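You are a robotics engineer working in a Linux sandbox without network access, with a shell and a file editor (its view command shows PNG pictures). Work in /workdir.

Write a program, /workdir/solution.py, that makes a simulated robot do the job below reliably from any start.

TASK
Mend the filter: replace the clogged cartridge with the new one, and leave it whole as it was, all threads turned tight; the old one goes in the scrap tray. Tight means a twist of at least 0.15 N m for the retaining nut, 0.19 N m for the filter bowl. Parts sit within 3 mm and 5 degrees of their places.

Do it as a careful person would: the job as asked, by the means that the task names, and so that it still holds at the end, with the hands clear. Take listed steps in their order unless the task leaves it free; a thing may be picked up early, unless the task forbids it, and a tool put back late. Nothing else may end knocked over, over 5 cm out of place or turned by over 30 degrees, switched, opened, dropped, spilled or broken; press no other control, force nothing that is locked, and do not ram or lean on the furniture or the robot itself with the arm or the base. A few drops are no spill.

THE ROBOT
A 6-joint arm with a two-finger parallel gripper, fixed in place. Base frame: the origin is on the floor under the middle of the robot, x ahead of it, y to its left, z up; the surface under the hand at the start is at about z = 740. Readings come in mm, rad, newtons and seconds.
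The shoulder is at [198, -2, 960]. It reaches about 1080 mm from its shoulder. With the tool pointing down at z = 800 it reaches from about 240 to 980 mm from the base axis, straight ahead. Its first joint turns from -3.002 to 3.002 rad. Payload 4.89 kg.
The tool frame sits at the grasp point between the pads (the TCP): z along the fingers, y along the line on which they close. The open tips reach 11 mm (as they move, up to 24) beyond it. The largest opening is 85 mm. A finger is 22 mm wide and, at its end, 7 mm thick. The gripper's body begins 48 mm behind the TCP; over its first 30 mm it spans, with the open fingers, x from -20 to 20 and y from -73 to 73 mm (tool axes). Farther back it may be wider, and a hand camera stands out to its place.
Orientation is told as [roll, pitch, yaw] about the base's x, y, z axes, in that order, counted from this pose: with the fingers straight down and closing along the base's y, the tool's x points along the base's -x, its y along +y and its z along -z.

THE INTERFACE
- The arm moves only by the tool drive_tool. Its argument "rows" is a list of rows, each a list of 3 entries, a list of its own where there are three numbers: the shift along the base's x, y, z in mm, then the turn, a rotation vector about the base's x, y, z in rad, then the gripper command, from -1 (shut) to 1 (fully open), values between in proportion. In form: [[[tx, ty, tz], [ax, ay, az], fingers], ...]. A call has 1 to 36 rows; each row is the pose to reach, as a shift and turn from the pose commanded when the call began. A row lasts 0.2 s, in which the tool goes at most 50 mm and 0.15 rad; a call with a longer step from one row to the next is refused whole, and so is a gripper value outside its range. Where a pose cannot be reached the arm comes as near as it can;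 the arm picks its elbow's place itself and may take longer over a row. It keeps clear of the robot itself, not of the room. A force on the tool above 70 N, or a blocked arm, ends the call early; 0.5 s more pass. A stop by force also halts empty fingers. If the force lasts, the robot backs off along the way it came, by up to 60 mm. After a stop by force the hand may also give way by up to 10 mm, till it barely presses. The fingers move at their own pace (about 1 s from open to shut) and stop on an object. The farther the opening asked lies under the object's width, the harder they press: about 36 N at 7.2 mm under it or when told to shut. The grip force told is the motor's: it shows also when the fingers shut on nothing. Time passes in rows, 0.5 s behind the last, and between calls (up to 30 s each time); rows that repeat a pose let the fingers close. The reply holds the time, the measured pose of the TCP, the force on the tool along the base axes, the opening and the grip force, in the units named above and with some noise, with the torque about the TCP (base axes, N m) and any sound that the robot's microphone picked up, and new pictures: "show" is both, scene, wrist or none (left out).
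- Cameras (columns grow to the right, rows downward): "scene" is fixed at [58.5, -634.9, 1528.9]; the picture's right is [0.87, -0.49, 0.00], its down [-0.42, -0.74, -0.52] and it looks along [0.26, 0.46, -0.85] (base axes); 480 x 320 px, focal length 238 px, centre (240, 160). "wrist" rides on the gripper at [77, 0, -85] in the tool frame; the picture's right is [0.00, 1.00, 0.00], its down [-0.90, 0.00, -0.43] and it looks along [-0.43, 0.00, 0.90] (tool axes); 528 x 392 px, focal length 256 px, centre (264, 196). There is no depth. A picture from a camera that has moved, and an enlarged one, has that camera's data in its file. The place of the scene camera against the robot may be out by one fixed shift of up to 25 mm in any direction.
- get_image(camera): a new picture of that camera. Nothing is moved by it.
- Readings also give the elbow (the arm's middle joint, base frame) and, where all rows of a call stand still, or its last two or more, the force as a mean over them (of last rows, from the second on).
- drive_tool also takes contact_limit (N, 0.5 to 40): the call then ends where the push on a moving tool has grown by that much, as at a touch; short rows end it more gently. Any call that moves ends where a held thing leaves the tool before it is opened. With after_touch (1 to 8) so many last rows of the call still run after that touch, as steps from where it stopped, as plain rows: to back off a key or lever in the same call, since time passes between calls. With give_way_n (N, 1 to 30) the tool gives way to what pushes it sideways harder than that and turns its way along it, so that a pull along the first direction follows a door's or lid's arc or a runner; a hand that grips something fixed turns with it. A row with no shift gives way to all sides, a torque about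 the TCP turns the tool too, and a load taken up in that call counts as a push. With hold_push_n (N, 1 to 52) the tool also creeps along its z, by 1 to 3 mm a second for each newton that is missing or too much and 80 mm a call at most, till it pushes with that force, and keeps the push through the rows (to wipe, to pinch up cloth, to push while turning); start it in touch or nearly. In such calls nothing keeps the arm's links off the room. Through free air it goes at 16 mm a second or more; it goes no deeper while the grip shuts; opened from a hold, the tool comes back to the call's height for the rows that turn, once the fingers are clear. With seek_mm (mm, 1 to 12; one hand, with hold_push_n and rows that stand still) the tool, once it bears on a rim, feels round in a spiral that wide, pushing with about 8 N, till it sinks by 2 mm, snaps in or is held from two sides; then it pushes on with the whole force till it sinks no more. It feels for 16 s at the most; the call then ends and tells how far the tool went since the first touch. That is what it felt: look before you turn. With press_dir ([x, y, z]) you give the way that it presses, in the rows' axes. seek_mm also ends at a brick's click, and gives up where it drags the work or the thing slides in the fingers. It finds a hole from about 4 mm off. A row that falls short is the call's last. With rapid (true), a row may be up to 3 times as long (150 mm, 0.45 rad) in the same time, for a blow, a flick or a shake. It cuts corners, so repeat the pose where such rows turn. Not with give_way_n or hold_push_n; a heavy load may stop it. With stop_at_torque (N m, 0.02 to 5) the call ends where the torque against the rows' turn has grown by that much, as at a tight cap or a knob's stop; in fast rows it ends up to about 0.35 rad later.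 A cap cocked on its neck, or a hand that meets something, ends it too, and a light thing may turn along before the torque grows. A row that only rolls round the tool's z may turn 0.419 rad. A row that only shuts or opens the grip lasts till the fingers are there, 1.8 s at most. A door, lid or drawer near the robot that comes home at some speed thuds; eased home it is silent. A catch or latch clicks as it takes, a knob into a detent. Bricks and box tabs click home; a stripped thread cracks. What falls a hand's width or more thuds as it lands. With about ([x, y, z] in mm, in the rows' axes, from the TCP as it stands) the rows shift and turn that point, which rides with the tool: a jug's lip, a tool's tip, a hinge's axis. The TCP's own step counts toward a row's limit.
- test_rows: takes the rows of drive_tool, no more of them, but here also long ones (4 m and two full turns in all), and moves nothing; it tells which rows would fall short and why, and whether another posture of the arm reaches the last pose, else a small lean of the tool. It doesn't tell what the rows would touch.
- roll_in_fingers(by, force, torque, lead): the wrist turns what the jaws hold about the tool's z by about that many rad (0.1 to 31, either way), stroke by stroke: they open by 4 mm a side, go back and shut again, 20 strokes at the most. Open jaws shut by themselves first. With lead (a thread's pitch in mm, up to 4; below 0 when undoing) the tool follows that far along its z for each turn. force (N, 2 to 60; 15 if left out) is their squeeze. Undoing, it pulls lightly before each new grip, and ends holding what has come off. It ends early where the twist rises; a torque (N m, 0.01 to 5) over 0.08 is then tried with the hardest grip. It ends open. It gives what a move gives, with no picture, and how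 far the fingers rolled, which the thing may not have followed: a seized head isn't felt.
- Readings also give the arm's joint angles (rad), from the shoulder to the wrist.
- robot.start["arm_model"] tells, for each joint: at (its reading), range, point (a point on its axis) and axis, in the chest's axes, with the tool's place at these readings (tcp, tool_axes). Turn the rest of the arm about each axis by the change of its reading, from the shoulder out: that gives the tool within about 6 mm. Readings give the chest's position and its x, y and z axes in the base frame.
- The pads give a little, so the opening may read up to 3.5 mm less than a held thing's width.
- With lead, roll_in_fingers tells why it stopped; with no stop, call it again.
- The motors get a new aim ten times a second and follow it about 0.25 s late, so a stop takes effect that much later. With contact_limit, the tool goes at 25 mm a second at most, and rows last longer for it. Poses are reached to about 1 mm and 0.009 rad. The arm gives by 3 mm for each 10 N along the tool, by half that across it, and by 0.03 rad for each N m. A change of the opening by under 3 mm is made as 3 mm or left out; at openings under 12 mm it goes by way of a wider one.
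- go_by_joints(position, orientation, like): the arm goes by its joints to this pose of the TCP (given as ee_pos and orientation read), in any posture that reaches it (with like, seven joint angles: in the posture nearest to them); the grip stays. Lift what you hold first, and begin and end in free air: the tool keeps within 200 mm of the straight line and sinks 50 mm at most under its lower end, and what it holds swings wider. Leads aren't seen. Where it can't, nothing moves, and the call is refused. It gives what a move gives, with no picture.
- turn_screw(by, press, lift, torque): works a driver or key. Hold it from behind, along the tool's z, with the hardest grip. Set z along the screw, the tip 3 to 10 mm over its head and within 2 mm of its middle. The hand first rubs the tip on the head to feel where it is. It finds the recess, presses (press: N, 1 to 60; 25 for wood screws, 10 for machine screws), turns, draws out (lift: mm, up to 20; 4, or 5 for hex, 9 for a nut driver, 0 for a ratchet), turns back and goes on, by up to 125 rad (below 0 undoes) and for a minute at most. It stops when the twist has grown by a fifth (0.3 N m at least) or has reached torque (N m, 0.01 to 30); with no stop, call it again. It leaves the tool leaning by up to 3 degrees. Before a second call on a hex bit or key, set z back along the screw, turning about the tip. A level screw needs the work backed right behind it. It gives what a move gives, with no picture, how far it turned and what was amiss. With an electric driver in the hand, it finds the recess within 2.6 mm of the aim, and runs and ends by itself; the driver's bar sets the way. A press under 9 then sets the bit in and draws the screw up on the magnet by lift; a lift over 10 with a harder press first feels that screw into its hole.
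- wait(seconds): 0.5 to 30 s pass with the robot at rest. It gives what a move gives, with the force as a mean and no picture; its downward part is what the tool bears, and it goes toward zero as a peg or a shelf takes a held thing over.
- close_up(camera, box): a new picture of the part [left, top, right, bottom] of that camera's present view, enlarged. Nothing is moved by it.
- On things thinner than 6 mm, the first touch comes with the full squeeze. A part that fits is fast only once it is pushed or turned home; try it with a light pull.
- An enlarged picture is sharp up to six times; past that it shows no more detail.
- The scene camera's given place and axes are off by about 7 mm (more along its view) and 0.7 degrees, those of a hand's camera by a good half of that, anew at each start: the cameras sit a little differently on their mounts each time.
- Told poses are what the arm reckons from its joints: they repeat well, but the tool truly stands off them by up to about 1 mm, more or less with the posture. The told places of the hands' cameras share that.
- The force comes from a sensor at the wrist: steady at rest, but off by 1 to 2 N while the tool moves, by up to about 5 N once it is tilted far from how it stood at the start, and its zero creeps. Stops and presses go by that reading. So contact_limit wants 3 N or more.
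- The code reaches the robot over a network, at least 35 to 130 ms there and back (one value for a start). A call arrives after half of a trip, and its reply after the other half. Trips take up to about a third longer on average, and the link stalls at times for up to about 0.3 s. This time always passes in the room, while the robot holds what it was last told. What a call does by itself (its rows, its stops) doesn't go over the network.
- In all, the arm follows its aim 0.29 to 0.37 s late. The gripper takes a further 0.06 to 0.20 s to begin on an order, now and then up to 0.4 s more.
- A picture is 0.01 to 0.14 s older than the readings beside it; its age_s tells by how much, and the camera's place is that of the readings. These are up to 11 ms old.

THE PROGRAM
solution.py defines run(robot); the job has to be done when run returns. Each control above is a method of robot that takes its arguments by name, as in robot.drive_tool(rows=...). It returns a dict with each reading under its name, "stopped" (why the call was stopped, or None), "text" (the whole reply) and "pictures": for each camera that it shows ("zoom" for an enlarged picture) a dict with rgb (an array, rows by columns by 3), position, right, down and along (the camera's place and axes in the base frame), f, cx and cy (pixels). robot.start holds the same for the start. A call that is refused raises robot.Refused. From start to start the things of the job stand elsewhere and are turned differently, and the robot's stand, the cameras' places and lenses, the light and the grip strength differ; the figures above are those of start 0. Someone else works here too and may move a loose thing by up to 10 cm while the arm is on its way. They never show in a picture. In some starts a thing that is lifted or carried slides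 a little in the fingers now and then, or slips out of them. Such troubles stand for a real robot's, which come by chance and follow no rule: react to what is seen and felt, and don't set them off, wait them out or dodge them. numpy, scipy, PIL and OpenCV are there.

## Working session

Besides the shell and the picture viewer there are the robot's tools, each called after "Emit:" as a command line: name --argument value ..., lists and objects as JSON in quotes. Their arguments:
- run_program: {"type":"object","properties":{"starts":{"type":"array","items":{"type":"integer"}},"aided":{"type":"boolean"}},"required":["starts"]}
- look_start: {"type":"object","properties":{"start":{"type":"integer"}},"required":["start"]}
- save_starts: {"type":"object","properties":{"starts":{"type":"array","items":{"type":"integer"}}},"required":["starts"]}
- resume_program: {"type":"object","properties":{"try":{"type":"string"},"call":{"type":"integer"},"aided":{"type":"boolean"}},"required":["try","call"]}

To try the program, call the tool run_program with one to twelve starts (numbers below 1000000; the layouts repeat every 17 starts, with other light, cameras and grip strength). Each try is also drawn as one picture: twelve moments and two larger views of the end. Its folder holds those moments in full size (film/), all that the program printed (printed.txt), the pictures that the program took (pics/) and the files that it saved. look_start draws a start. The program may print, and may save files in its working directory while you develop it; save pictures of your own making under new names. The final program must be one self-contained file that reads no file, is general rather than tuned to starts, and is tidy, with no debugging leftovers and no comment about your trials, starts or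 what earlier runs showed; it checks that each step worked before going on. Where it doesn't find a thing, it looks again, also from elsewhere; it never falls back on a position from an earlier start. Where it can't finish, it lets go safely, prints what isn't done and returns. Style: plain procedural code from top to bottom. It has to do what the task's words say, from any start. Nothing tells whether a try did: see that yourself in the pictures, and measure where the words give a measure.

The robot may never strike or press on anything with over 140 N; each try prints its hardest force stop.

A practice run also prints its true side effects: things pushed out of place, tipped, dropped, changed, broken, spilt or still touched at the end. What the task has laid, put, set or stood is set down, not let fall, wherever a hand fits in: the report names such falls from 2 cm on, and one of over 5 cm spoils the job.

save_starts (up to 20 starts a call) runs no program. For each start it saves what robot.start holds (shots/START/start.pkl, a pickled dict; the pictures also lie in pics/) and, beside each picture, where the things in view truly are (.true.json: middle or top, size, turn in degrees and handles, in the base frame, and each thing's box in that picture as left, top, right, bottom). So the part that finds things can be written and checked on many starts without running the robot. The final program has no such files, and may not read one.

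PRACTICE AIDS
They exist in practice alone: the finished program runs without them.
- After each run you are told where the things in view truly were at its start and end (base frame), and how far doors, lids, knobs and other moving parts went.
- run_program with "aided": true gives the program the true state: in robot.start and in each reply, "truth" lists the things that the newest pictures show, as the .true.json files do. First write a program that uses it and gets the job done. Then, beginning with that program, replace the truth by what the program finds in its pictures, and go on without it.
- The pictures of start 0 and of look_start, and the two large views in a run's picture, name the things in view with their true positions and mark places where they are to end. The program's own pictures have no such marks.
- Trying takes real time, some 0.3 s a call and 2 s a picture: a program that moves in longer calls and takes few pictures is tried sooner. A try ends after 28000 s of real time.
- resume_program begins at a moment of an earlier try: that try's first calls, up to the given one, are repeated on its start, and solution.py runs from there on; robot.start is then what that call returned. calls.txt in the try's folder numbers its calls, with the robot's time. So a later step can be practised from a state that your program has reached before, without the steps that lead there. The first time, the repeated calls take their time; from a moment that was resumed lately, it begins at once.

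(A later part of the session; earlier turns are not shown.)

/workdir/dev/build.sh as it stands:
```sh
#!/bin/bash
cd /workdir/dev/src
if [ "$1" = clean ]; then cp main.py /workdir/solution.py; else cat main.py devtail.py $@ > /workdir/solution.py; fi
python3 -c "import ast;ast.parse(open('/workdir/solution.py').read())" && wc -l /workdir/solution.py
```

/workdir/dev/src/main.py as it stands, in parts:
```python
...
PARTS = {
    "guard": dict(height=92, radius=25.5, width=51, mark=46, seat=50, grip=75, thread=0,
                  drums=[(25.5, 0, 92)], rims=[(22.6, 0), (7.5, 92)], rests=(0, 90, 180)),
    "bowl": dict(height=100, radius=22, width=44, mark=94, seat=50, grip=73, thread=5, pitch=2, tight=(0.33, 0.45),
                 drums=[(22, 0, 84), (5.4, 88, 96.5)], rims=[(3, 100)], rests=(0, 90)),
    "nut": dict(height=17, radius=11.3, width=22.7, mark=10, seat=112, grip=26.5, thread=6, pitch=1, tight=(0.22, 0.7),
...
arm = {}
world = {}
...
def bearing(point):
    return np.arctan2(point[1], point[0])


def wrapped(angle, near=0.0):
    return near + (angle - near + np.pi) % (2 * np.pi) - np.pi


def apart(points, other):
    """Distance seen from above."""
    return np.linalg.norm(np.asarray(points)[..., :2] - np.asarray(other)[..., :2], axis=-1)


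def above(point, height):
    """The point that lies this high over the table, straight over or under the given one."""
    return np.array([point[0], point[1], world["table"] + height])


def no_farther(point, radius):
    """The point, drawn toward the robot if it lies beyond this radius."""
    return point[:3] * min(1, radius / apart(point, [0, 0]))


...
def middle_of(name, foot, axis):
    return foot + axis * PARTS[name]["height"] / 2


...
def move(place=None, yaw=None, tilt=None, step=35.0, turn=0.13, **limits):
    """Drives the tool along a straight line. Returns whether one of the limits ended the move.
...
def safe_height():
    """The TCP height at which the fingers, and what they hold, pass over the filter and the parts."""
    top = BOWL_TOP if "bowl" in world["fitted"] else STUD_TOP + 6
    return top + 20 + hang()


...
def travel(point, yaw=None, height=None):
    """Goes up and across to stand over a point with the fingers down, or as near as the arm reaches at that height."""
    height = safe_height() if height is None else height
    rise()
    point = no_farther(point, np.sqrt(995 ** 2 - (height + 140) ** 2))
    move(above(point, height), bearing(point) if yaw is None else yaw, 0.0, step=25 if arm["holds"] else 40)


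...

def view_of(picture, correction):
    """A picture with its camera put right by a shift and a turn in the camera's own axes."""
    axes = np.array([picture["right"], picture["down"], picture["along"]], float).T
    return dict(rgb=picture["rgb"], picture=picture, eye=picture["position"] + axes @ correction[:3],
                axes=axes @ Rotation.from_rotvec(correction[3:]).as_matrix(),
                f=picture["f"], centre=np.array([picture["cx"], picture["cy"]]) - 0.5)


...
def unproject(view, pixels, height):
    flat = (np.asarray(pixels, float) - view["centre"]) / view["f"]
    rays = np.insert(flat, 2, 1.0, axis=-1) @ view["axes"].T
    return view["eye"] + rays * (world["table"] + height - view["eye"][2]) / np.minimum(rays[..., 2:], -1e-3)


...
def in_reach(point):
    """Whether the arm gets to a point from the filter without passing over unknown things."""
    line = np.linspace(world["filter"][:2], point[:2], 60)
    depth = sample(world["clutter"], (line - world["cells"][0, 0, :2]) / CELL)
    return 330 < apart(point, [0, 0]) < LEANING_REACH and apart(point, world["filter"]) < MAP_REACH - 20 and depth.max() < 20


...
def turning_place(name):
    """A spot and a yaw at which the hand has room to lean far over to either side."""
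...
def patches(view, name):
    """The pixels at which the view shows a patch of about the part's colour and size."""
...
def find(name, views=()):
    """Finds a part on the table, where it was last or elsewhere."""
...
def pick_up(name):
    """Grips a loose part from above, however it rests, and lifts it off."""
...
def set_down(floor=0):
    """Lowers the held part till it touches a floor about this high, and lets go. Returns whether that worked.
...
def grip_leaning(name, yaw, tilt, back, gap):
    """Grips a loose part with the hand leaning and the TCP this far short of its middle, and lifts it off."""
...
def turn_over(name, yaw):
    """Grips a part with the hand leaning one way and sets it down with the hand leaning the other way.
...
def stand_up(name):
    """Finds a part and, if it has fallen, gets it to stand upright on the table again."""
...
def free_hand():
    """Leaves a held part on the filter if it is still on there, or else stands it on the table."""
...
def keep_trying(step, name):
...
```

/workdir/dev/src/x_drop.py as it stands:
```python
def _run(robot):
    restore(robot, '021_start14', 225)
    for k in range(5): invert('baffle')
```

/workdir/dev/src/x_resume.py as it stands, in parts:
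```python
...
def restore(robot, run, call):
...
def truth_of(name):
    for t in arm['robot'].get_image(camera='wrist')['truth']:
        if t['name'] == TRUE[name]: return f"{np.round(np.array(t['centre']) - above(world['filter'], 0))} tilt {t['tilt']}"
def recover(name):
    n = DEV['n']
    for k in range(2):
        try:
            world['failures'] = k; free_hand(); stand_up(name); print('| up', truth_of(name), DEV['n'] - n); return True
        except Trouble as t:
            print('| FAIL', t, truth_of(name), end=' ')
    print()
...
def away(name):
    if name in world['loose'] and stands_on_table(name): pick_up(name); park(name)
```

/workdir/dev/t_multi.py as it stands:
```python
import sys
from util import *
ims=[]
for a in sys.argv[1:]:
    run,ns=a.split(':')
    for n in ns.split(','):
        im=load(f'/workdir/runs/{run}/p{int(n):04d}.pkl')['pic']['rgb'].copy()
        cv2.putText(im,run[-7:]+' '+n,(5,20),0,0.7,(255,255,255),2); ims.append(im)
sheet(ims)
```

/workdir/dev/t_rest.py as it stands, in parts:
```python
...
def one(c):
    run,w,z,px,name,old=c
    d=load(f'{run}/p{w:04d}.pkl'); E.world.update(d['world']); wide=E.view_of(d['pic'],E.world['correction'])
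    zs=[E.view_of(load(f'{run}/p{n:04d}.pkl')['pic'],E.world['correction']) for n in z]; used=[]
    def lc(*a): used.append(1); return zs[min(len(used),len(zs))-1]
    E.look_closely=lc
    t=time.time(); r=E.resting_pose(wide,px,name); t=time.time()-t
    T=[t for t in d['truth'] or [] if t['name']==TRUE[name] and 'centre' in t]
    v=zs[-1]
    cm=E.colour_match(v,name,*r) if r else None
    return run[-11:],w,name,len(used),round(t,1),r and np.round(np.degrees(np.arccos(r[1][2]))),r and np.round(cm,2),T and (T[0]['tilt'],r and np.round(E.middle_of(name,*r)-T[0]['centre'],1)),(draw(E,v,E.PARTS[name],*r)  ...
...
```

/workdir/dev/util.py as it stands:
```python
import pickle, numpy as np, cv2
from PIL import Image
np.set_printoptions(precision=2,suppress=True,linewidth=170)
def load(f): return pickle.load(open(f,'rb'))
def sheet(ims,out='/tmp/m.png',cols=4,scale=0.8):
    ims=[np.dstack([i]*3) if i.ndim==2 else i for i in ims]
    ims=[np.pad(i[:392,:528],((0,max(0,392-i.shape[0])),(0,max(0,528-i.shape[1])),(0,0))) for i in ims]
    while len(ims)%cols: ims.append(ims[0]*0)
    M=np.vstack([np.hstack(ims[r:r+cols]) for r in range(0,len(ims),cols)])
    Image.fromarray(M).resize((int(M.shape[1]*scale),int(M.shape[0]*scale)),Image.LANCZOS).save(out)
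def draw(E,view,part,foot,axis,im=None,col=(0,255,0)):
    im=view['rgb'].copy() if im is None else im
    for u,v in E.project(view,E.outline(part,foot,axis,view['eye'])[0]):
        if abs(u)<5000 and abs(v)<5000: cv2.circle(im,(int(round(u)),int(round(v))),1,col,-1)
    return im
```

```bash
cd /workdir; grep -v "< fit" runs/046_start206/log.txt | cut -c1-170 | sed -n 8,120p
```

```text
   1    TRUTH scrap tray [223.0, -675.0, 752.0] yaw -147.0 tilt 0
   1    TRUTH leaflet [399.0, -995.0, 873.0] yaw 178.0 tilt 0
     > solve_camera (view,view,view,view)
       < guard_sightings  ([ 469.14 -697.58  790.3 ])
       < guard_sightings  ([ 468.95 -697.47  790.3 ])
       < guard_sightings  ([ 467.56 -700.65  790.3 ])
       < guard_sightings  ([ 470.13 -695.14  790.3 ])
       < guard_sightings  ([ 472.32 -698.46  790.3 ])
       < guard_sightings  ([ 467.19 -697.03  790.3 ])
     CAL [ 470.09 -700.    740.3 ] [0.63 2.09 2.08] [-0.05 -0.38  0.37]
     > solve_camera (view,view,view,view)
       < guard_sightings  ([ 470.04 -700.17  790.3 ])
       < guard_sightings  ([ 469.89 -699.81  790.3 ])
       < guard_sightings  ([ 470.01 -700.08  790.3 ])
       < guard_sightings  ([ 470.73 -697.2   790.3 ])
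       < guard_sightings  ([ 470.14 -699.79  790.3 ])
       < guard_sightings  ([ 467.69 -699.88  790.3 ])
     CAL [ 470.09 -700.    740.3 ] [0.75 2.02 2.04] [-0.07 -0.39  0.35]
     < window_phase  -0.65
     > map_table (view,view,view,view)
       < see_tray  True
     > free_hand 
     > strip nut
       > height_on_filter nut
   2     drive n3 t489.6 p[470.8, -700.0, 919.4] o[-0.004, 0.002, -0.984] F[0.4, -0.4, 0.4] Tz0.01 w84.8 g0.1   
   3     close_up [201, 161, 321, 250]
       > free_hand 
       > stand_up nut
         > get_at nut
           > find nut
   4         drive n7 t492.1 p[470.8, -700.3, 1100.3] o[-0.004, 0.002, -0.984] F[0.3, -0.6, -0.2] Tz0.01 w84.8 g0.0   
   5         get_image 
             > examine nut [ 763.31 -755.44  751.6 ]
   6           drive n9 t494.8 p[670.9, -663.7, 914.9] o[-0.005, 0.003, -0.784] F[0.2, -0.5, 0.7] Tz-0.01 w84.8 g0.1   
   7           get_image 
               > resting_pose view [266.97 259.54] nut
   8             close_up [219, 226, 311, 294]
               < resting_pose  ([ 767.14 -756.3   757.3 ],[ 0.  0. -1.])
             < examine  True
           > turning_place nut
           < turning_place  ([ 380.09 -440.    765.3 ],-2.91)
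  11       drive n3 t499.5 p[655.6, -645.9, 915.5] o[-0.005, 0.003, -0.784] F[0.8, -0.5, 0.3] Tz0.0 w52.8 g0.0   
  12       drive n7 t501.6 p[760.8, -749.3, 915.3] o[0.004, -0.546, -0.787] F[2.0, -0.2, 1.2] Tz-0.16 w52.8 g0.1   
  13         drive n24 t507.2 p[760.8, -749.7, 819.8] o[0.004, -0.546, -0.787] F[1.8, -0.5, 1.1] Tz-0.08 w52.8 g0.0 {'contact_limit': 4}  
  14         drive n15 t510.9 p[760.6, -749.5, 767.5] o[0.004, -0.546, -0.787] F[1.9, -0.7, 1.4] Tz-0.12 w52.8 g0.0 {'contact_limit': 4}  
  15       drive n3 t513.1 p[760.7, -749.4, 767.6] o[0.004, -0.546, -0.787] F[2.3, -0.6, 1.1] Tz-0.13 w22.8 g42.8   
  15          TRUTH retaining nut [768.0, -756.0, 749.0] yaw -11.0 tilt 180
  16       drive n11 t516.1 p[761.0, -749.2, 783.5] o[0.004, -0.546, -0.787] F[2.2, -0.2, 0.6] Tz-0.18 w22.8 g42.4 {'contact_limit': 15}  
  16          HELD retaining nut [1.79 0.07 3.73] tilt 180
  17       drive n12 t519.2 p[739.2, -728.5, 916.7] o[0.004, -0.546, -0.787] F[2.1, -0.8, 0.9] Tz-0.14 w22.8 g42.6   
  17          HELD retaining nut [2.19 0.14 3.72] tilt 180
  18       drive n21 t524.2 p[381.2, -439.9, 916.7] o[0.003, -0.55, -2.913] F[1.8, -0.7, -0.7] Tz-0.03 w22.8 g42.6   
  18          HELD retaining nut [ 1.73 -0.1   2.87] tilt 180
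           > set_down 
  19           drive n24 t530.7 p[380.7, -439.7, 779.5] o[0.003, -0.55, -2.913] F[1.8, -0.1, 0.2] Tz-0.03 w22.8 g42.6 {'contact_limit': 4}  
  19              HELD retaining nut [ 1.69 -0.02  3.83] tilt 180
  20           drive n1 t531.6 p[380.6, -439.7, 779.6] o[0.003, -0.55, -2.913] F[1.8, -0.5, -0.2] Tz-0.05 w22.8 g42.6 {'contact_limit': 4}  
  20              HELD retaining nut [ 1.83 -0.    3.87] tilt 180
  21           drive n20 t534.0 p[380.6, -439.6, 767.3] o[0.003, -0.55, -2.913] F[2.6, -0.5, 0.7] Tz-0.03 w22.8 g42.6 {'contact_limit': 4} stopped in row 9: the force on 
  21              HELD retaining nut [1.13 0.1  2.77] tilt 180
             < feel_down  27.00
  22         drive n3 t535.8 p[380.6, -439.6, 767.3] o[0.003, -0.55, -2.913] F[1.7, -0.9, -0.1] Tz-0.06 w38.9 g0.0   
  22            TRUTH retaining nut [371.0, -442.0, 748.0] yaw -133.0 tilt 180
  23         drive n10 t538.6 p[380.6, -439.8, 875.6] o[0.003, -0.55, -2.911] F[1.9, -0.6, -0.9] Tz-0.06 w38.9 g0.0   
  24         drive n7 t540.8 p[380.5, -440.6, 876.0] o[-0.002, -0.002, -2.911] F[1.2, -0.7, -0.1] Tz0.01 w38.9 g0.1   
  25         drive n4 t542.4 p[380.4, -440.2, 914.9] o[-0.004, -0.002, -2.911] F[0.9, -0.4, -0.4] Tz-0.01 w38.9 g0.0   
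           < set_down  True
           > free_hand 
           > find nut
             > examine nut [ 370.37 -442.32  748.8 ]
  26           drive n18 t546.7 p[370.5, -442.8, 915.3] o[0.0, 0.0, -0.881] F[1.3, -0.6, 0.4] Tz0.0 w85.2 g0.1   
  27           get_image 
               > resting_pose view [264.54 154.61] nut
  28             close_up [217, 121, 309, 189]
               < resting_pose  ([ 371.46 -442.03  757.3 ],[ 0.  0. -1.])
             < examine  True
         > turning_place nut
         < turning_place  ([ 380.09 -440.    765.3 ],-2.91)
         > turn_over nut -2.91
  31       drive n18 t554.2 p[381.5, -440.2, 915.4] o[-0.005, 0.002, -2.909] F[0.4, -0.7, 0.3] Tz0.0 w40.4 g0.2   
  32       drive n7 t556.4 p[381.1, -439.7, 915.8] o[0.0, -0.522, -2.915] F[1.6, -0.1, -0.6] Tz-0.04 w40.4 g0.1   
  33         drive n24 t562.0 p[381.3, -440.4, 819.4] o[0.0, -0.522, -2.915] F[1.5, -0.5, 0.0] Tz-0.04 w40.4 g0.1 {'contact_limit': 4}  
  34         drive n15 t565.8 p[381.3, -439.5, 767.4] o[0.0, -0.52, -2.915] F[2.1, -0.3, 0.2] Tz-0.02 w40.4 g0.0 {'contact_limit': 4}  
  35       drive n3 t567.7 p[381.3, -439.6, 767.6] o[0.002, -0.522, -2.915] F[2.0, -0.4, 0.9] Tz-0.02 w22.8 g42.9   
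  35          TRUTH retaining nut [371.0, -442.0, 749.0] yaw -133.0 tilt 180
  36       drive n11 t570.7 p[381.1, -440.1, 784.0] o[0.0, -0.52, -2.915] F[1.8, -0.6, -1.1] Tz-0.06 w22.8 g42.3 {'contact_limit': 15}  
  36          HELD retaining nut [ 0.53 -0.42  3.59] tilt 180
  37       drive n4 t572.2 p[381.1, -439.6, 840.2] o[0.0, -0.52, -2.915] F[1.4, -0.7, -0.6] Tz-0.04 w22.8 g42.9   
  37          HELD retaining nut [0.53 0.07 3.82] tilt 180
  38       drive n15 t576.0 p[381.5, -440.0, 840.4] o[-0.004, 1.045, -2.906] F[1.7, 0.9, -0.9] Tz-0.07 w22.8 g42.8   
  38          HELD retaining nut [ 1.11 -0.22  4.63] tilt 90
  39       drive n3 t577.4 p[354.0, -446.3, 840.5] o[-0.015, 1.048, -2.92] F[2.0, 0.9, -0.9] Tz-0.06 w22.8 g42.8   
  39          HELD retaining nut [ 0.74 -0.66  4.32] tilt 90
           > set_down 
  40           drive n14 t581.2 p[353.8, -446.1, 773.2] o[-0.015, 1.048, -2.92] F[1.4, 1.1, -0.2] Tz-0.08 w22.8 g43.1 {'contact_limit': 4}  
  40              HELD retaining nut [ 0.21 -0.41  4.8 ] tilt 90
  41           drive n17 t583.6 p[354.0, -446.1, 762.4] o[-0.015, 1.049, -2.92] F[1.9, 0.9, 0.3] Tz-0.08 w22.8 g42.5 {'contact_limit': 4} stopped in row 9: the force on t
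  41              HELD retaining nut [-0.09 -0.46  4.73] tilt 90
             < feel_down  22.10
  42         drive n3 t585.4 p[354.0, -446.1, 762.4] o[-0.015, 1.049, -2.92] F[1.2, 0.9, -0.5] Tz-0.06 w38.4 g0.1   
  42            TRUTH retaining nut [373.0, -440.0, 752.0] yaw -76.0 tilt 90
  43         drive n10 t588.1 p[353.9, -446.1, 875.5] o[-0.016, 1.047, -2.92] F[2.0, 1.0, -0.9] Tz-0.07 w38.4 g0.0   
  44         drive n11 t591.1 p[353.7, -446.2, 876.0] o[0.0, 0.0, -2.911] F[0.7, -0.2, -0.1] Tz-0.02 w38.4 g0.1   
  45         drive n4 t592.6 p[354.0, -446.3, 915.3] o[0.0, 0.002, -2.911] F[0.7, -0.5, -0.2] Tz0.0 w38.4 g0.0   
           < set_down  True
         > free_hand 
         > get_at nut
           > find nut
             > examine nut [ 371.46 -442.03  751.6 ]
  46           drive n18 t597.0 p[371.4, -442.4, 915.7] o[-0.004, -0.002, -0.878] F[0.2, -0.8, 0.3] Tz-0.02 w84.8 g0.1   
  47           get_image 
               > resting_pose view [268.62 155.77] nut
  48             close_up [221, 122, 313, 190]
```

View /workdir/runs/046_start206/film.png

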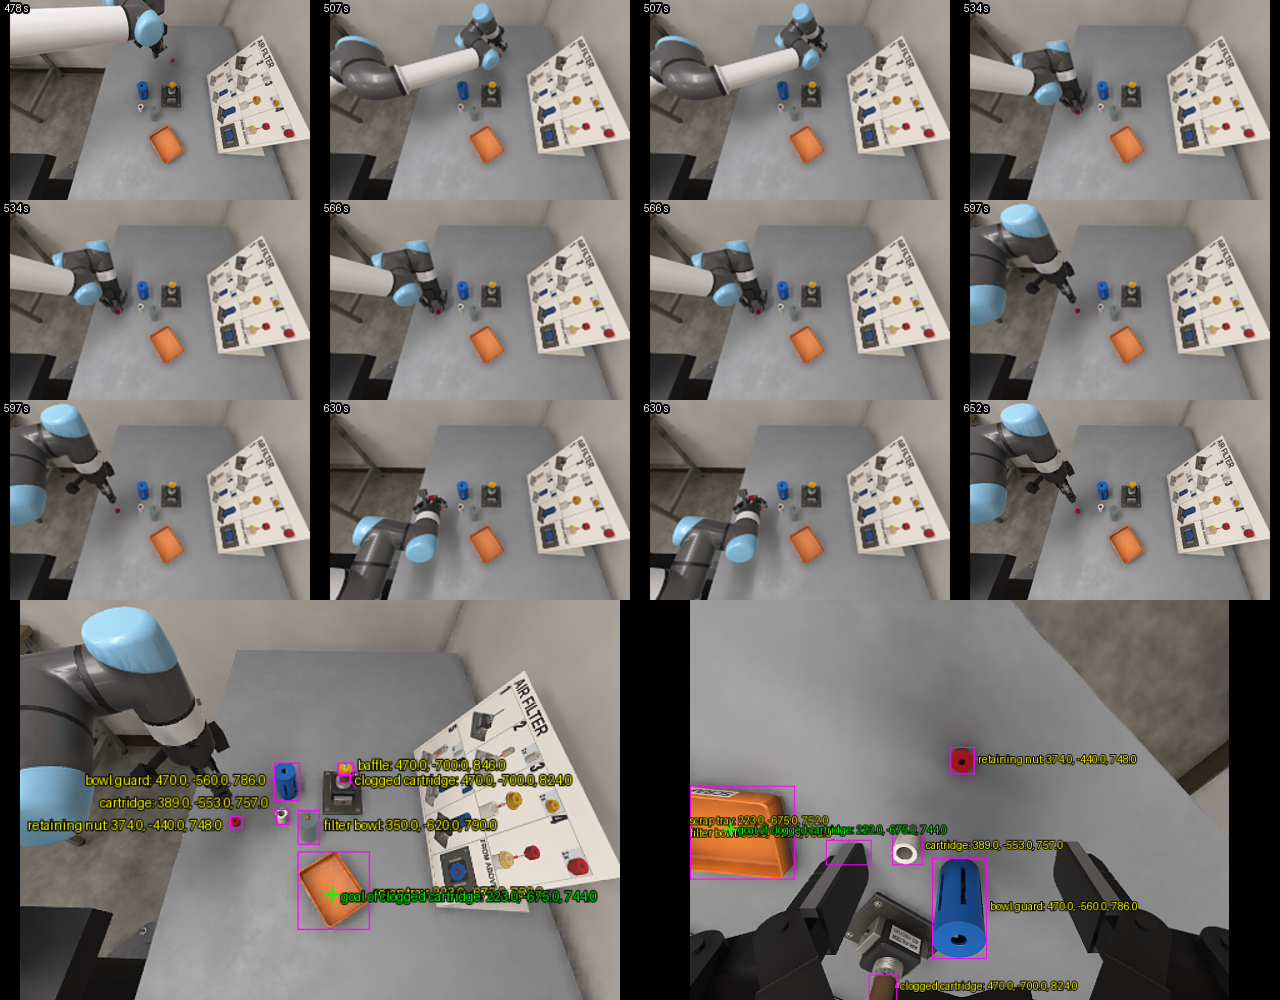

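```bash
cd /workdir; sed -n 556,572p runs/044_start311/log.txt | cut -c1-150; sed -n 256,263p runs/044_start311/calls.txt; grep -n "1564.0 s\|1458.5 s" runs/044_start308/calls.txt; cd dev; cat > src/x_go.py <<'E'
def _run(robot):
    restore(robot, '044_start311', 258)
    world['loose'].pop('baffle', None); world['lost at'] = arm['pose'][:3]; world['fitted'] = {'new cartridge'}
    print(world['loose'].keys(), world['fitted'])
    keep_trying(build, 'baffle')
    print('baffle', truth_of('baffle'))
E
./build.sh x_resume.py x_go.py
```

```text
       > put_on baffle
 257     drive n11 t601.4 p[540.8, 587.9, 916.5] o[0.0, 0.0, 1.428] F[-0.7, -0.3, 0.1] Tz-0.02 w24.4 g43.9   
 258     drive n6 t603.3 p[577.7, 513.8, 916.7] o[0.0, 0.0, 1.428] F[-0.8, -0.5, -0.3] Tz-0.02 w24.4 g44.1   
FAULT
 259     drive n3 t604.7 p[577.6, 513.9, 916.6] o[0.0, 0.0, 1.428] F[-0.7, -0.3, 0.1] Tz-0.02 w29.9 g0.0   ['heard: thud']
 259        HELD baffle [-375.49  150.57  148.75] tilt 180
 260     drive n3 t606.6 p[577.6, 513.9, 916.7] o[0.0, 0.0, 1.428] F[-0.7, -0.3, -0.1] Tz-0.02 w0.0 g33.1   
 260        HELD baffle [-375.49  150.57  148.85] tilt 180
       ! put_on Trouble('the baffle slipped out of the fingers')
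     ! build Trouble('the baffle slipped out of the fingers')
     > free_hand 
     > build baffle
       > height_on_filter baffle
 261     drive n8 t608.8 p[599.7, 469.0, 914.3] o[0.002, -0.003, 0.665] F[-0.5, -0.5, 0.2] Tz-0.02 w84.9 g0.1   
 262     close_up [195, 156, 320, 248]
         < fit baffle (0.30,[600.53 469.38 831.31],[0. 0. 1.])
         < fit baffle (0.33,[598.49 472.03 835.92],[0. 0. 1.])
256 598.6 s drive_tool
257 601.4 s drive_tool
258 603.3 s drive_tool
259 604.7 s drive_tool
260 606.6 s drive_tool
261 608.8 s drive_tool
262 608.9 s close_up
263 611.1 s drive_tool
604:604 1458.5 s drive_tool
647:647 1564.0 s drive_tool
1402 /workdir/solution.py
```

Emit:
resume_program --try "044_start311" --call 260 --aided true

```text
start 311: the program ran to its end; ended at 750 s after 63 calls; force stops 0; side effects: none; picture: runs/047_start311/film.png
truly, at the start (base frame, mm): cartridge middle [536.0, 321.0, 757.0], turned 111.0 degrees; bowl guard middle [600.0, 470.0, 836.0], turned -90.0 degrees; scrap tray top [614.0, 193.0, 744.0], turned 64.0 degrees; scrap tray middle [614.0, 193.0, 752.0], turned 64.0 degrees
truly, at the end (base frame, mm): cartridge middle [600.0, 471.0, 824.0], turned 61.0 degrees; baffle middle [600.0, 470.0, 846.0], turned -172.0 degrees; retaining nut middle [640.0, 329.0, 748.0], turned -165.0 degrees; filter bowl middle [460.0, 510.0, 790.0], turned 52.0 degrees; bowl guard middle [480.0, 390.0, 786.0], turned -89.0 degrees; clogged cartridge middle [615.0, 193.0, 761.0], turned -122.0 degrees; scrap tray top [614.0, 193.0, 744.0], turned 64.0 degrees; leaflet middle [889.0, 503.0, 873.0], turned -86.0 degrees; scrap tray middle [614.0, 193.0, 752.0], turned 64.0 degrees
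dict_keys(['guard', 'bowl', 'nut', 'old cartridge']) {'new cartridge'}
baffle [ -0.   0. 106.] tilt 0
calls 63 cpu 11
```

```bash
cd /workdir/dev; cat > src/x_go.py <<'E'
def _run(robot):
    restore(robot, '044_start308', 647)
    world['loose'].pop('guard', None); world['lost at'] = arm['pose'][:3]; world['fitted'] = {'new cartridge', 'baffle', 'nut', 'bowl'}
    print(world['loose'].keys(), world['fitted'])
    keep_trying(build, 'guard')
    print('guard', truth_of('guard'))
E
./build.sh x_resume.py x_go.py
```

```text
1402 /workdir/solution.py
```

Emit:
resume_program --try "044_start308" --call 647 --aided true

```text
start 308: the program ran to its end; ended at 1728 s after 75 calls; force stops 0; side effects: none; picture: runs/048_start308/film.png
truly, at the start (base frame, mm): cartridge middle [389.0, -553.0, 757.0], turned 143.0 degrees; bowl guard middle [470.0, -700.0, 836.0], turned 180.0 degrees; scrap tray top [223.0, -675.0, 744.0], turned -147.0 degrees
truly, at the end (base frame, mm): cartridge middle [470.0, -700.0, 824.0], turned 130.0 degrees; retaining nut middle [470.0, -700.0, 860.0], turned 1.0 degrees; filter bowl middle [470.0, -700.0, 840.0], turned 132.0 degrees; bowl guard middle [470.0, -700.0, 836.0], turned 60.0 degrees; scrap tray top [223.0, -675.0, 744.0], turned -147.0 degrees; scrap tray middle [223.0, -675.0, 752.0], turned -147.0 degrees; leaflet middle [399.0, -995.0, 873.0], turned 178.0 degrees
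dict_keys(['old cartridge']) {'new cartridge', 'baffle', 'bowl', 'nut'}
guard [-0.  1. 96.] tilt 0
calls 75 cpu 13
```

```bash
cd /workdir/dev; cat > src/x_go.py <<'E'
def far(name, at, lying, swing):
    try:
        stand_up(name); spot, yaw = turning_place(name); pick_up(name); travel(spot, yaw); set_down(); find(name)
        if lying:
            foot, axis = world['loose'][name]
            world['loose'][name] = foot + axis * PARTS[name]['height'], -axis
            turn_over(name, yaw)
            world['lost at'] = middle_of(name, *world['loose'].pop(name)); find(name)
            foot, axis = world['loose'][name]
            yaw = wrapped(2 * bearing(axis), 2 * yaw) / 2
        grip_leaning(name, yaw, -0.55, 10, 30)
        at = np.array([*at, 0.])
        move(above(arm['pose'], safe_height()), step=15)
        move(above(no_farther(at, 850), safe_height()), bearing(at) + swing)
        move(above(at, safe_height())); set_down()
    except Trouble as t:
        print('skip', name, t); free_hand(); return
    world['lost at'] = middle_of(name, *world['loose'].pop(name))
    travel(world['filter'], height=250)
    print('far', name, at, lying, swing, '->', truth_of(name), end=' ')
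    recover(name); away(name)
def _run(robot):
    restore(robot, '021_start14', 225)
    print(list(world['loose']), world['fitted'])
    far('new cartridge', (830, -600), True, 0.5)
    far('guard', (830, -600), False, 0)
    far('guard', (800, -560), True, -0.6)
    far('bowl', (830, -620), True, 0.3)
    far('bowl', (760, -680), False, 0)
    far('nut', (790, -690), True, -0.7)
    far('baffle', (850, -500), False, 0)
    far('new cartridge', (780, -520), False, 0)
E
./build.sh x_resume.py x_drop.py x_go.py
```

```text
1431 /workdir/solution.py
```

Emit:
resume_program --try "021_start14" --call 225 --aided true

```text
start 14: the program ran to its end; ended at 2538 s after 821 calls; force stops 0; side effects: none; picture: runs/049_start14/film.png
truly, at the start (base frame, mm): cartridge middle [348.0, -585.0, 757.0], turned 100.0 degrees; filter bowl middle [520.0, -700.0, 840.0], turned 180.0 degrees; bowl guard middle [520.0, -700.0, 836.0], turned 180.0 degrees; clogged cartridge middle [520.0, -700.0, 824.0], turned 180.0 degrees; scrap tray top [276.0, -750.0, 744.0], turned -155.0 degrees
truly, at the end (base frame, mm): 
['new cartridge', 'guard', 'bowl', 'nut', 'baffle', 'old cartridge'] set()
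far new cartridge [ 830. -600.    0.] True 0.5 -> [321.  98.  12.] tilt 90 | up None 46
skip guard the guard slipped out of the fingers
far guard [ 800. -560.    0.] True -0.6 -> [285. 130.  25.] tilt 90 | up [-403.   46.   45.] tilt 0 68
far bowl [ 830. -620.    0.] True 0.3 -> [322.  80.  21.] tilt 90 | FAIL the bowl is nowhere to be seen within reach [322.  80.  21.] tilt 90 | FAIL the bowl is nowhere to be seen within reach [322.  80.  21.] tilt 90 
skip bowl the bowl is nowhere to be seen within reach
far nut [ 790. -690.    0.] True -0.7 -> [272.  -3.  10.] tilt 90 | up [ 12. 225.   7.] tilt 0 70
far baffle [ 850. -500.    0.] False 0 -> [341. 193.   4.] tilt 0 | up [ 28. 262.   4.] tilt 0 25
far new cartridge [ 780. -520.    0.] False 0 -> [270. 174.  16.] tilt 180 | up [ 96. 227.  16.] tilt 180 25
calls 821 cpu 298
```

```bash
cd /workdir; grep -n "slipped" runs/049_start14/log.txt | head; n=$(grep -n "slipped" runs/049_start14/log.txt | head -1 | cut -d: -f1); sed -n $((n-22)),$((n+3))p runs/049_start14/log.txt | grep -v "< fit" | cut -c1-200; n=$(grep -n "find Trouble" runs/049_start14/log.txt | head -1 | cut -d: -f1); sed -n $((n-330)),$((n))p runs/049_start14/log.txt | grep -v "< fit" | cut -c1-160 | tail -70
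```

```text
365:       ! feel_down Trouble('the guard slipped out of the fingers')
366:     ! set_down Trouble('the guard slipped out of the fingers')
         < resting_pose  ([ 113.32 -648.68  740.7 ],[0. 0. 1.])
       < examine  True
 142 drive n13 t898.1 p[123.0, -645.3, 915.4] o[-0.002, -0.001, -2.796] F[0.0, 0.6, -0.9] Tz0.0 w81.3 g0.2   
 143 drive n7 t900.3 p[122.6, -645.3, 916.3] o[0.004, -0.552, -2.798] F[-2.1, 0.7, -1.5] Tz0.11 w81.3 g0.0   
 144   drive n24 t905.9 p[123.0, -644.7, 820.6] o[0.004, -0.552, -2.798] F[-1.8, 1.5, -0.6] Tz0.16 w81.3 g0.0 {'contact_limit': 4}  
 145   drive n4 t907.6 p[122.8, -645.4, 812.1] o[0.004, -0.552, -2.798] F[-1.9, 0.7, -1.3] Tz0.12 w81.3 g0.1 {'contact_limit': 4}  
 146 drive n3 t909.6 p[122.9, -645.3, 812.3] o[0.004, -0.552, -2.798] F[-1.9, 0.8, -1.1] Tz0.11 w50.8 g31.7   
 147 drive n11 t912.6 p[122.8, -645.4, 828.2] o[0.004, -0.552, -2.798] F[-2.0, 0.3, -2.3] Tz0.06 w50.8 g31.1 {'contact_limit': 15}  
 147    HELD bowl guard [ 5.14 -0.96 -1.4 ] tilt 0
 148 drive n11 t915.5 p[122.5, -644.8, 961.7] o[0.004, -0.552, -2.798] F[-2.4, 0.7, -2.3] Tz0.1 w50.8 g31.7   
 148    HELD bowl guard [ 5.47 -0.3  -1.01] tilt 0
 149 drive n19 t920.1 p[689.1, -497.7, 961.9] o[-0.004, -0.553, -0.621] F[2.3, 1.2, -3.0] Tz-0.21 w50.8 g31.4   
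 149    HELD bowl guard [ 5.54 -0.41 -0.81] tilt 0
 150 drive n7 t922.3 p[830.0, -600.4, 961.3] o[-0.001, -0.552, -0.623] F[2.6, 1.3, -2.5] Tz-0.22 w50.8 g31.2   
 150    HELD bowl guard [ 5.48  0.15 -1.49] tilt 0
     > set_down 
 151     drive n24 t926.0 p[830.0, -599.8, 883.3] o[-0.001, -0.552, -0.623] F[2.6, 1.4, -2.1] Tz-0.24 w24.3 g1.4 {'contact_limit': 4} stopped in row 14: the held thing left the tool; the commanded pos
 151        HELD bowl guard [52.61  0.96 52.87] tilt 0
       ! feel_down Trouble('the guard slipped out of the fingers')
     ! set_down Trouble('the guard slipped out of the fingers')
     > free_hand 
 152   drive n3 t927.4 p[829.9, -599.8, 883.4] o[-0.001, -0.552, -0.623] F[2.8, 1.6, -2.0] Tz-0.25 w0.0 g25.9   
           < examine  False
           > examine bowl [ 261.07 -759.03  762.7 ]
 406         drive n3 t1538.2 p[260.7, -758.7, 940.7] o[-0.002, 0.0, -1.237] F[0.4, 0.4, -1.4] Tz0.0 w85.3 g0.0   
 407         get_image 
             > resting_pose view [286.43 164.76] bowl
 408           close_up [198, 87, 369, 214]
 409           close_up [126, 46, 449, 286]
             > resting_pose view [287.22 153.48] bowl
 410           close_up [197, 76, 371, 205]
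 411           close_up [123, 32, 453, 277]
           < examine  False
 412       drive n16 t1570.0 p[690.3, -512.0, 1100.5] o[-0.002, 0.005, 0.557] F[-0.4, 0.8, -1.4] Tz-0.02 w85.3 g0.0   
 413       get_image 
 414       drive n8 t1572.5 p[500.4, -438.7, 1100.2] o[0.0, -0.004, 0.48] F[0.0, 0.2, -1.1] Tz-0.01 w85.3 g0.1   
 415       get_image 
 416       drive n10 t1575.4 p[275.5, -606.5, 1100.8] o[0.002, 0.0, 0.056] F[0.3, 1.0, -1.5] Tz-0.01 w85.3 g0.0   
 417       get_image 
           > examine bowl [ 272.31 -752.27  762.7 ]
 418         drive n12 t1578.7 p[272.2, -752.4, 940.4] o[-0.002, 0.002, -1.222] F[-0.2, 0.4, -1.2] Tz0.01 w85.3 g0.0   
 419         get_image 
           < examine  False
 420       drive n13 t1582.4 p[397.7, -761.7, 1100.4] o[-0.003, 0.0, 0.11] F[-0.3, 0.4, -1.5] Tz0.0 w85.3 g0.0   
 421       get_image 
           > examine bowl [ 281.45 -749.71  762.7 ]
 422         drive n13 t1585.9 p[281.3, -749.6, 940.8] o[0.002, 0.003, -1.211] F[-0.1, 0.6, -1.4] Tz0.01 w85.3 g0.0   
 423         get_image 
           < examine  False
           > examine bowl [ 266.9  -748.03  762.7 ]
 424         drive n3 t1587.4 p[267.3, -748.0, 940.7] o[0.002, 0.004, -1.227] F[0.1, 0.3, -1.4] Tz-0.01 w85.3 g0.1   
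 425         get_image 
             > resting_pose view [277.25 163.96] bowl
 426           close_up [189, 86, 361, 214]
 427           close_up [116, 45, 439, 285]
           < examine  False
 428       drive n15 t1601.8 p[614.6, -601.2, 1100.2] o[0.003, 0.0, 0.426] F[-0.9, 0.8, -1.3] Tz0.0 w85.3 g0.1   
 429       get_image 
         ! find Trouble('the bowl is nowhere to be seen within reach')
```

```bash
cd /workdir; n=$(grep -n "find Trouble" runs/049_start14/log.txt | head -1 | cut -d: -f1); sed -n 1,$((n))p runs/049_start14/log.txt | grep -v "< fit" | grep -n "> find bowl" | tail -2;  sed -n 1,$((n))p runs/049_start14/log.txt | grep -v "< fit" | cut -c1-140 | tail -135 | head -50
```

```text
672:     > find bowl
716:         > find bowl
 348      HELD filter bowl [15.19  0.24  3.29] tilt 90
 349   drive n3 t1389.2 p[622.9, -413.0, 840.6] o[-0.004, 1.047, 0.916] F[-2.5, 1.6, -3.1] Tz0.35 w43.2 g30.9   
 349      HELD filter bowl [15.16 -0.12  4.44] tilt 90
       > set_down 
 350       drive n14 t1393.0 p[622.9, -413.3, 774.8] o[-0.002, 1.047, 0.916] F[-2.6, 1.0, -3.0] Tz0.31 w43.2 g31.1 {'contact_limit': 4}  
 350          HELD filter bowl [14.86  0.    4.33] tilt 90
 351       drive n17 t1395.5 p[622.9, -413.5, 762.0] o[-0.004, 1.049, 0.916] F[-2.6, 0.9, -2.2] Tz0.35 w43.2 g31.2 {'contact_limit': 4} stop
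 351          HELD filter bowl [15.42  0.18  3.82] tilt 90
         < feel_down  21.30
 352     drive n3 t1397.3 p[622.9, -413.5, 762.1] o[-0.004, 1.049, 0.916] F[-2.3, 1.1, -2.8] Tz0.29 w59.1 g0.0   
 352        TRUTH filter bowl [603.0, -437.0, 762.0] yaw 143.0 tilt 90
 353     drive n10 t1400.1 p[623.0, -413.2, 875.5] o[-0.004, 1.049, 0.916] F[-2.8, 1.1, -2.9] Tz0.32 w59.1 g0.0   
 354     drive n11 t1403.0 p[623.1, -413.6, 876.6] o[-0.002, 0.0, 0.922] F[0.1, 0.3, -1.1] Tz0.0 w59.1 g0.1   
 355     drive n4 t1404.6 p[622.7, -413.3, 915.9] o[-0.002, 0.0, 0.923] F[0.0, 0.0, -1.4] Tz-0.01 w59.1 g0.0   
       < set_down  True
     > find bowl
 356   drive n14 t1408.2 p[604.3, -437.3, 1100.5] o[0.003, 0.0, -0.627] F[0.2, 0.1, -1.7] Tz-0.01 w85.3 g0.2   
 357   get_image 
       > examine bowl [ 629.65 -401.43  762.7 ]
 358     drive n7 t1410.5 p[629.3, -401.6, 940.7] o[0.0, 0.002, -0.569] F[-0.3, 0.0, -1.2] Tz0.02 w85.3 g0.1   
 359     get_image 
         > resting_pose view [269.18 156.21] bowl
 360       close_up [183, 79, 356, 207]
 361       close_up [106, 35, 434, 279]
         < resting_pose  ([ 572.83 -476.61  762.7 ],[0.6 0.8 0. ])
       < examine  True
 362 drive n14 t1418.9 p[596.6, -444.7, 916.0] o[0.004, 0.0, 0.93] F[0.1, 0.2, -1.0] Tz0.01 w74.5 g0.1   
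 363 drive n7 t1421.0 p[596.7, -444.7, 916.4] o[-0.005, -0.55, 0.93] F[1.2, 0.4, -0.6] Tz0.07 w74.5 g0.1   
 364   drive n24 t1426.8 p[596.3, -444.6, 819.6] o[-0.005, -0.55, 0.93] F[1.4, 0.1, -0.4] Tz0.11 w74.5 g0.2 {'contact_limit': 4}  
 365   drive n15 t1430.5 p[596.3, -444.8, 767.7] o[-0.005, -0.55, 0.93] F[1.4, 0.0, 0.7] Tz0.12 w74.5 g0.0 {'contact_limit': 4}  
 366 drive n3 t1432.5 p[596.1, -444.8, 767.8] o[0.0, -0.548, 0.927] F[1.5, 0.1, 0.3] Tz0.13 w43.5 g30.7   
 366    TRUTH filter bowl [602.0, -436.0, 762.0] yaw 143.0 tilt 90
 367 drive n11 t1435.5 p[596.0, -444.5, 783.5] o[0.0, -0.548, 0.927] F[1.0, 0.5, -0.6] Tz0.04 w43.5 g31.3 {'contact_limit': 15}  
 367    HELD filter bowl [ -6.01   0.3  -12.89] tilt 90
 368 drive n11 t1438.5 p[596.4, -444.4, 916.8] o[0.0, -0.548, 0.927] F[1.7, 0.7, -0.8] Tz0.08 w43.5 g30.9   
 368    HELD filter bowl [ -5.58   0.56 -12.8 ] tilt 90
 369 drive n12 t1441.7 p[681.2, -509.0, 916.4] o[-0.004, -0.548, -0.341] F[2.0, 0.6, -2.5] Tz-0.1 w43.5 g31.5   
 369    HELD filter bowl [ -5.41   0.49 -12.2 ] tilt 90
 370 drive n8 t1444.1 p[829.4, -619.4, 916.8] o[-0.004, -0.548, -0.341] F[1.6, 1.4, -2.9] Tz-0.15 w43.5 g31.2   
 370    HELD filter bowl [ -5.73  -0.14 -12.71] tilt 90
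     > set_down 
 371     drive n24 t1450.6 p[830.0, -620.0, 780.0] o[-0.004, -0.548, -0.341] F[2.7, 0.8, -2.7] Tz-0.15 w43.5 g30.6 {'contact_limit': 4}  
 371        HELD filter bowl [ -4.97   0.22 -12.94] tilt 90
 372     drive n1 t1451.5 p[830.0, -620.1, 780.1] o[-0.004, -0.548, -0.341] F[2.7, 0.8, -2.8] Tz-0.15 w43.5 g31.5 {'contact_limit': 4}  
 372        HELD filter bowl [ -4.89   0.32 -12.87] tilt 90
 373     drive n20 t1454.0 p[830.2, -620.1, 767.9] o[-0.004, -0.55, -0.34] F[2.4, 1.0, -1.1] Tz-0.12 w43.5 g30.7 {'contact_limit': 4} stoppe
 373        HELD filter bowl [ -5.62   0.58 -12.64] tilt 90
       < feel_down  27.20
 374   drive n3 t1455.6 p[830.2, -620.0, 768.0] o[-0.003, -0.548, -0.34] F[2.1, 0.8, -1.3] Tz-0.11 w59.1 g0.2   
 374      TRUTH filter bowl [841.0, -619.0, 762.0] yaw -110.0 tilt 90
```

```bash
cd /workdir/dev; python3 - <<'E'
import sys; sys.path.insert(0,'src')
import main as E
from util import *
import glob,re
run='../runs/049_start14'
W=load('../runs/021_start14/world.pkl')
for n in range(378,395):
    try: d=load(f'{run}/p{n:04d}.pkl')
    except: continue
    E.world.update(W); E.world.update(d['world'])
    v=E.view_of(d['pic'],E.world['correction'])
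    P=[E.unproject(v,p,22) for p in E.patches(v,'bowl')]
    print(n,d['r']['ee_pos'],[(np.round(p[:2]),round(E.apart(p,[0,0])),E.in_reach(p)) for p in P if p[0]>700])
E
python3 t_multi.py 049_start14:381,383,385
```

```text
379 [519.2, -699.0, 990.3] []
381 [690.6, -512.6, 1100.5] []
383 [500.6, -439.1, 1100.3] []
385 [398.2, -673.8, 940.4] []
387 [269.5, -762.6, 940.6] []
389 [275.7, -606.4, 1100.6] []
391 [274.4, -753.8, 940.5] []
392 [274.4, -753.8, 940.5] []
393 [274.4, -753.8, 940.5] []
```

```bash
cd /workdir/dev; python3 t_multi.py 049_start14:379,381,383,413; grep -n "get_image" ../runs/049_start14/log.txt | awk '$2>=376 && $2<=430 {printf "%s ", $2}'
```

```text
379 381 383 385 387 389 391 395 397 401 403 407 413 415 417 419 421 423 425 429 430 
```

View /tmp/m.png

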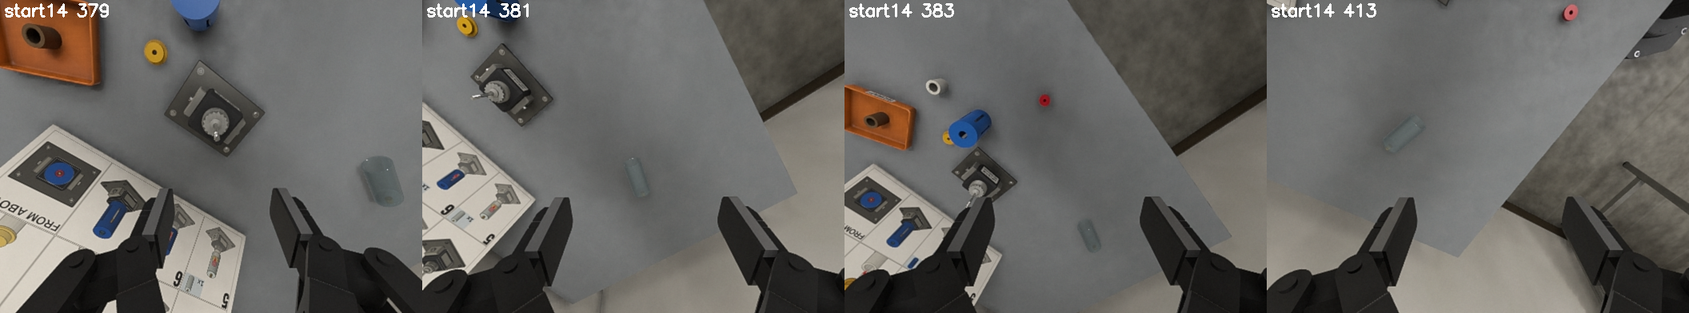

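```bash
cd /workdir/dev; cp src/main.py src/main_v5.py; ./build.sh x_fault.py
```

```text
1366 /workdir/solution.py
```

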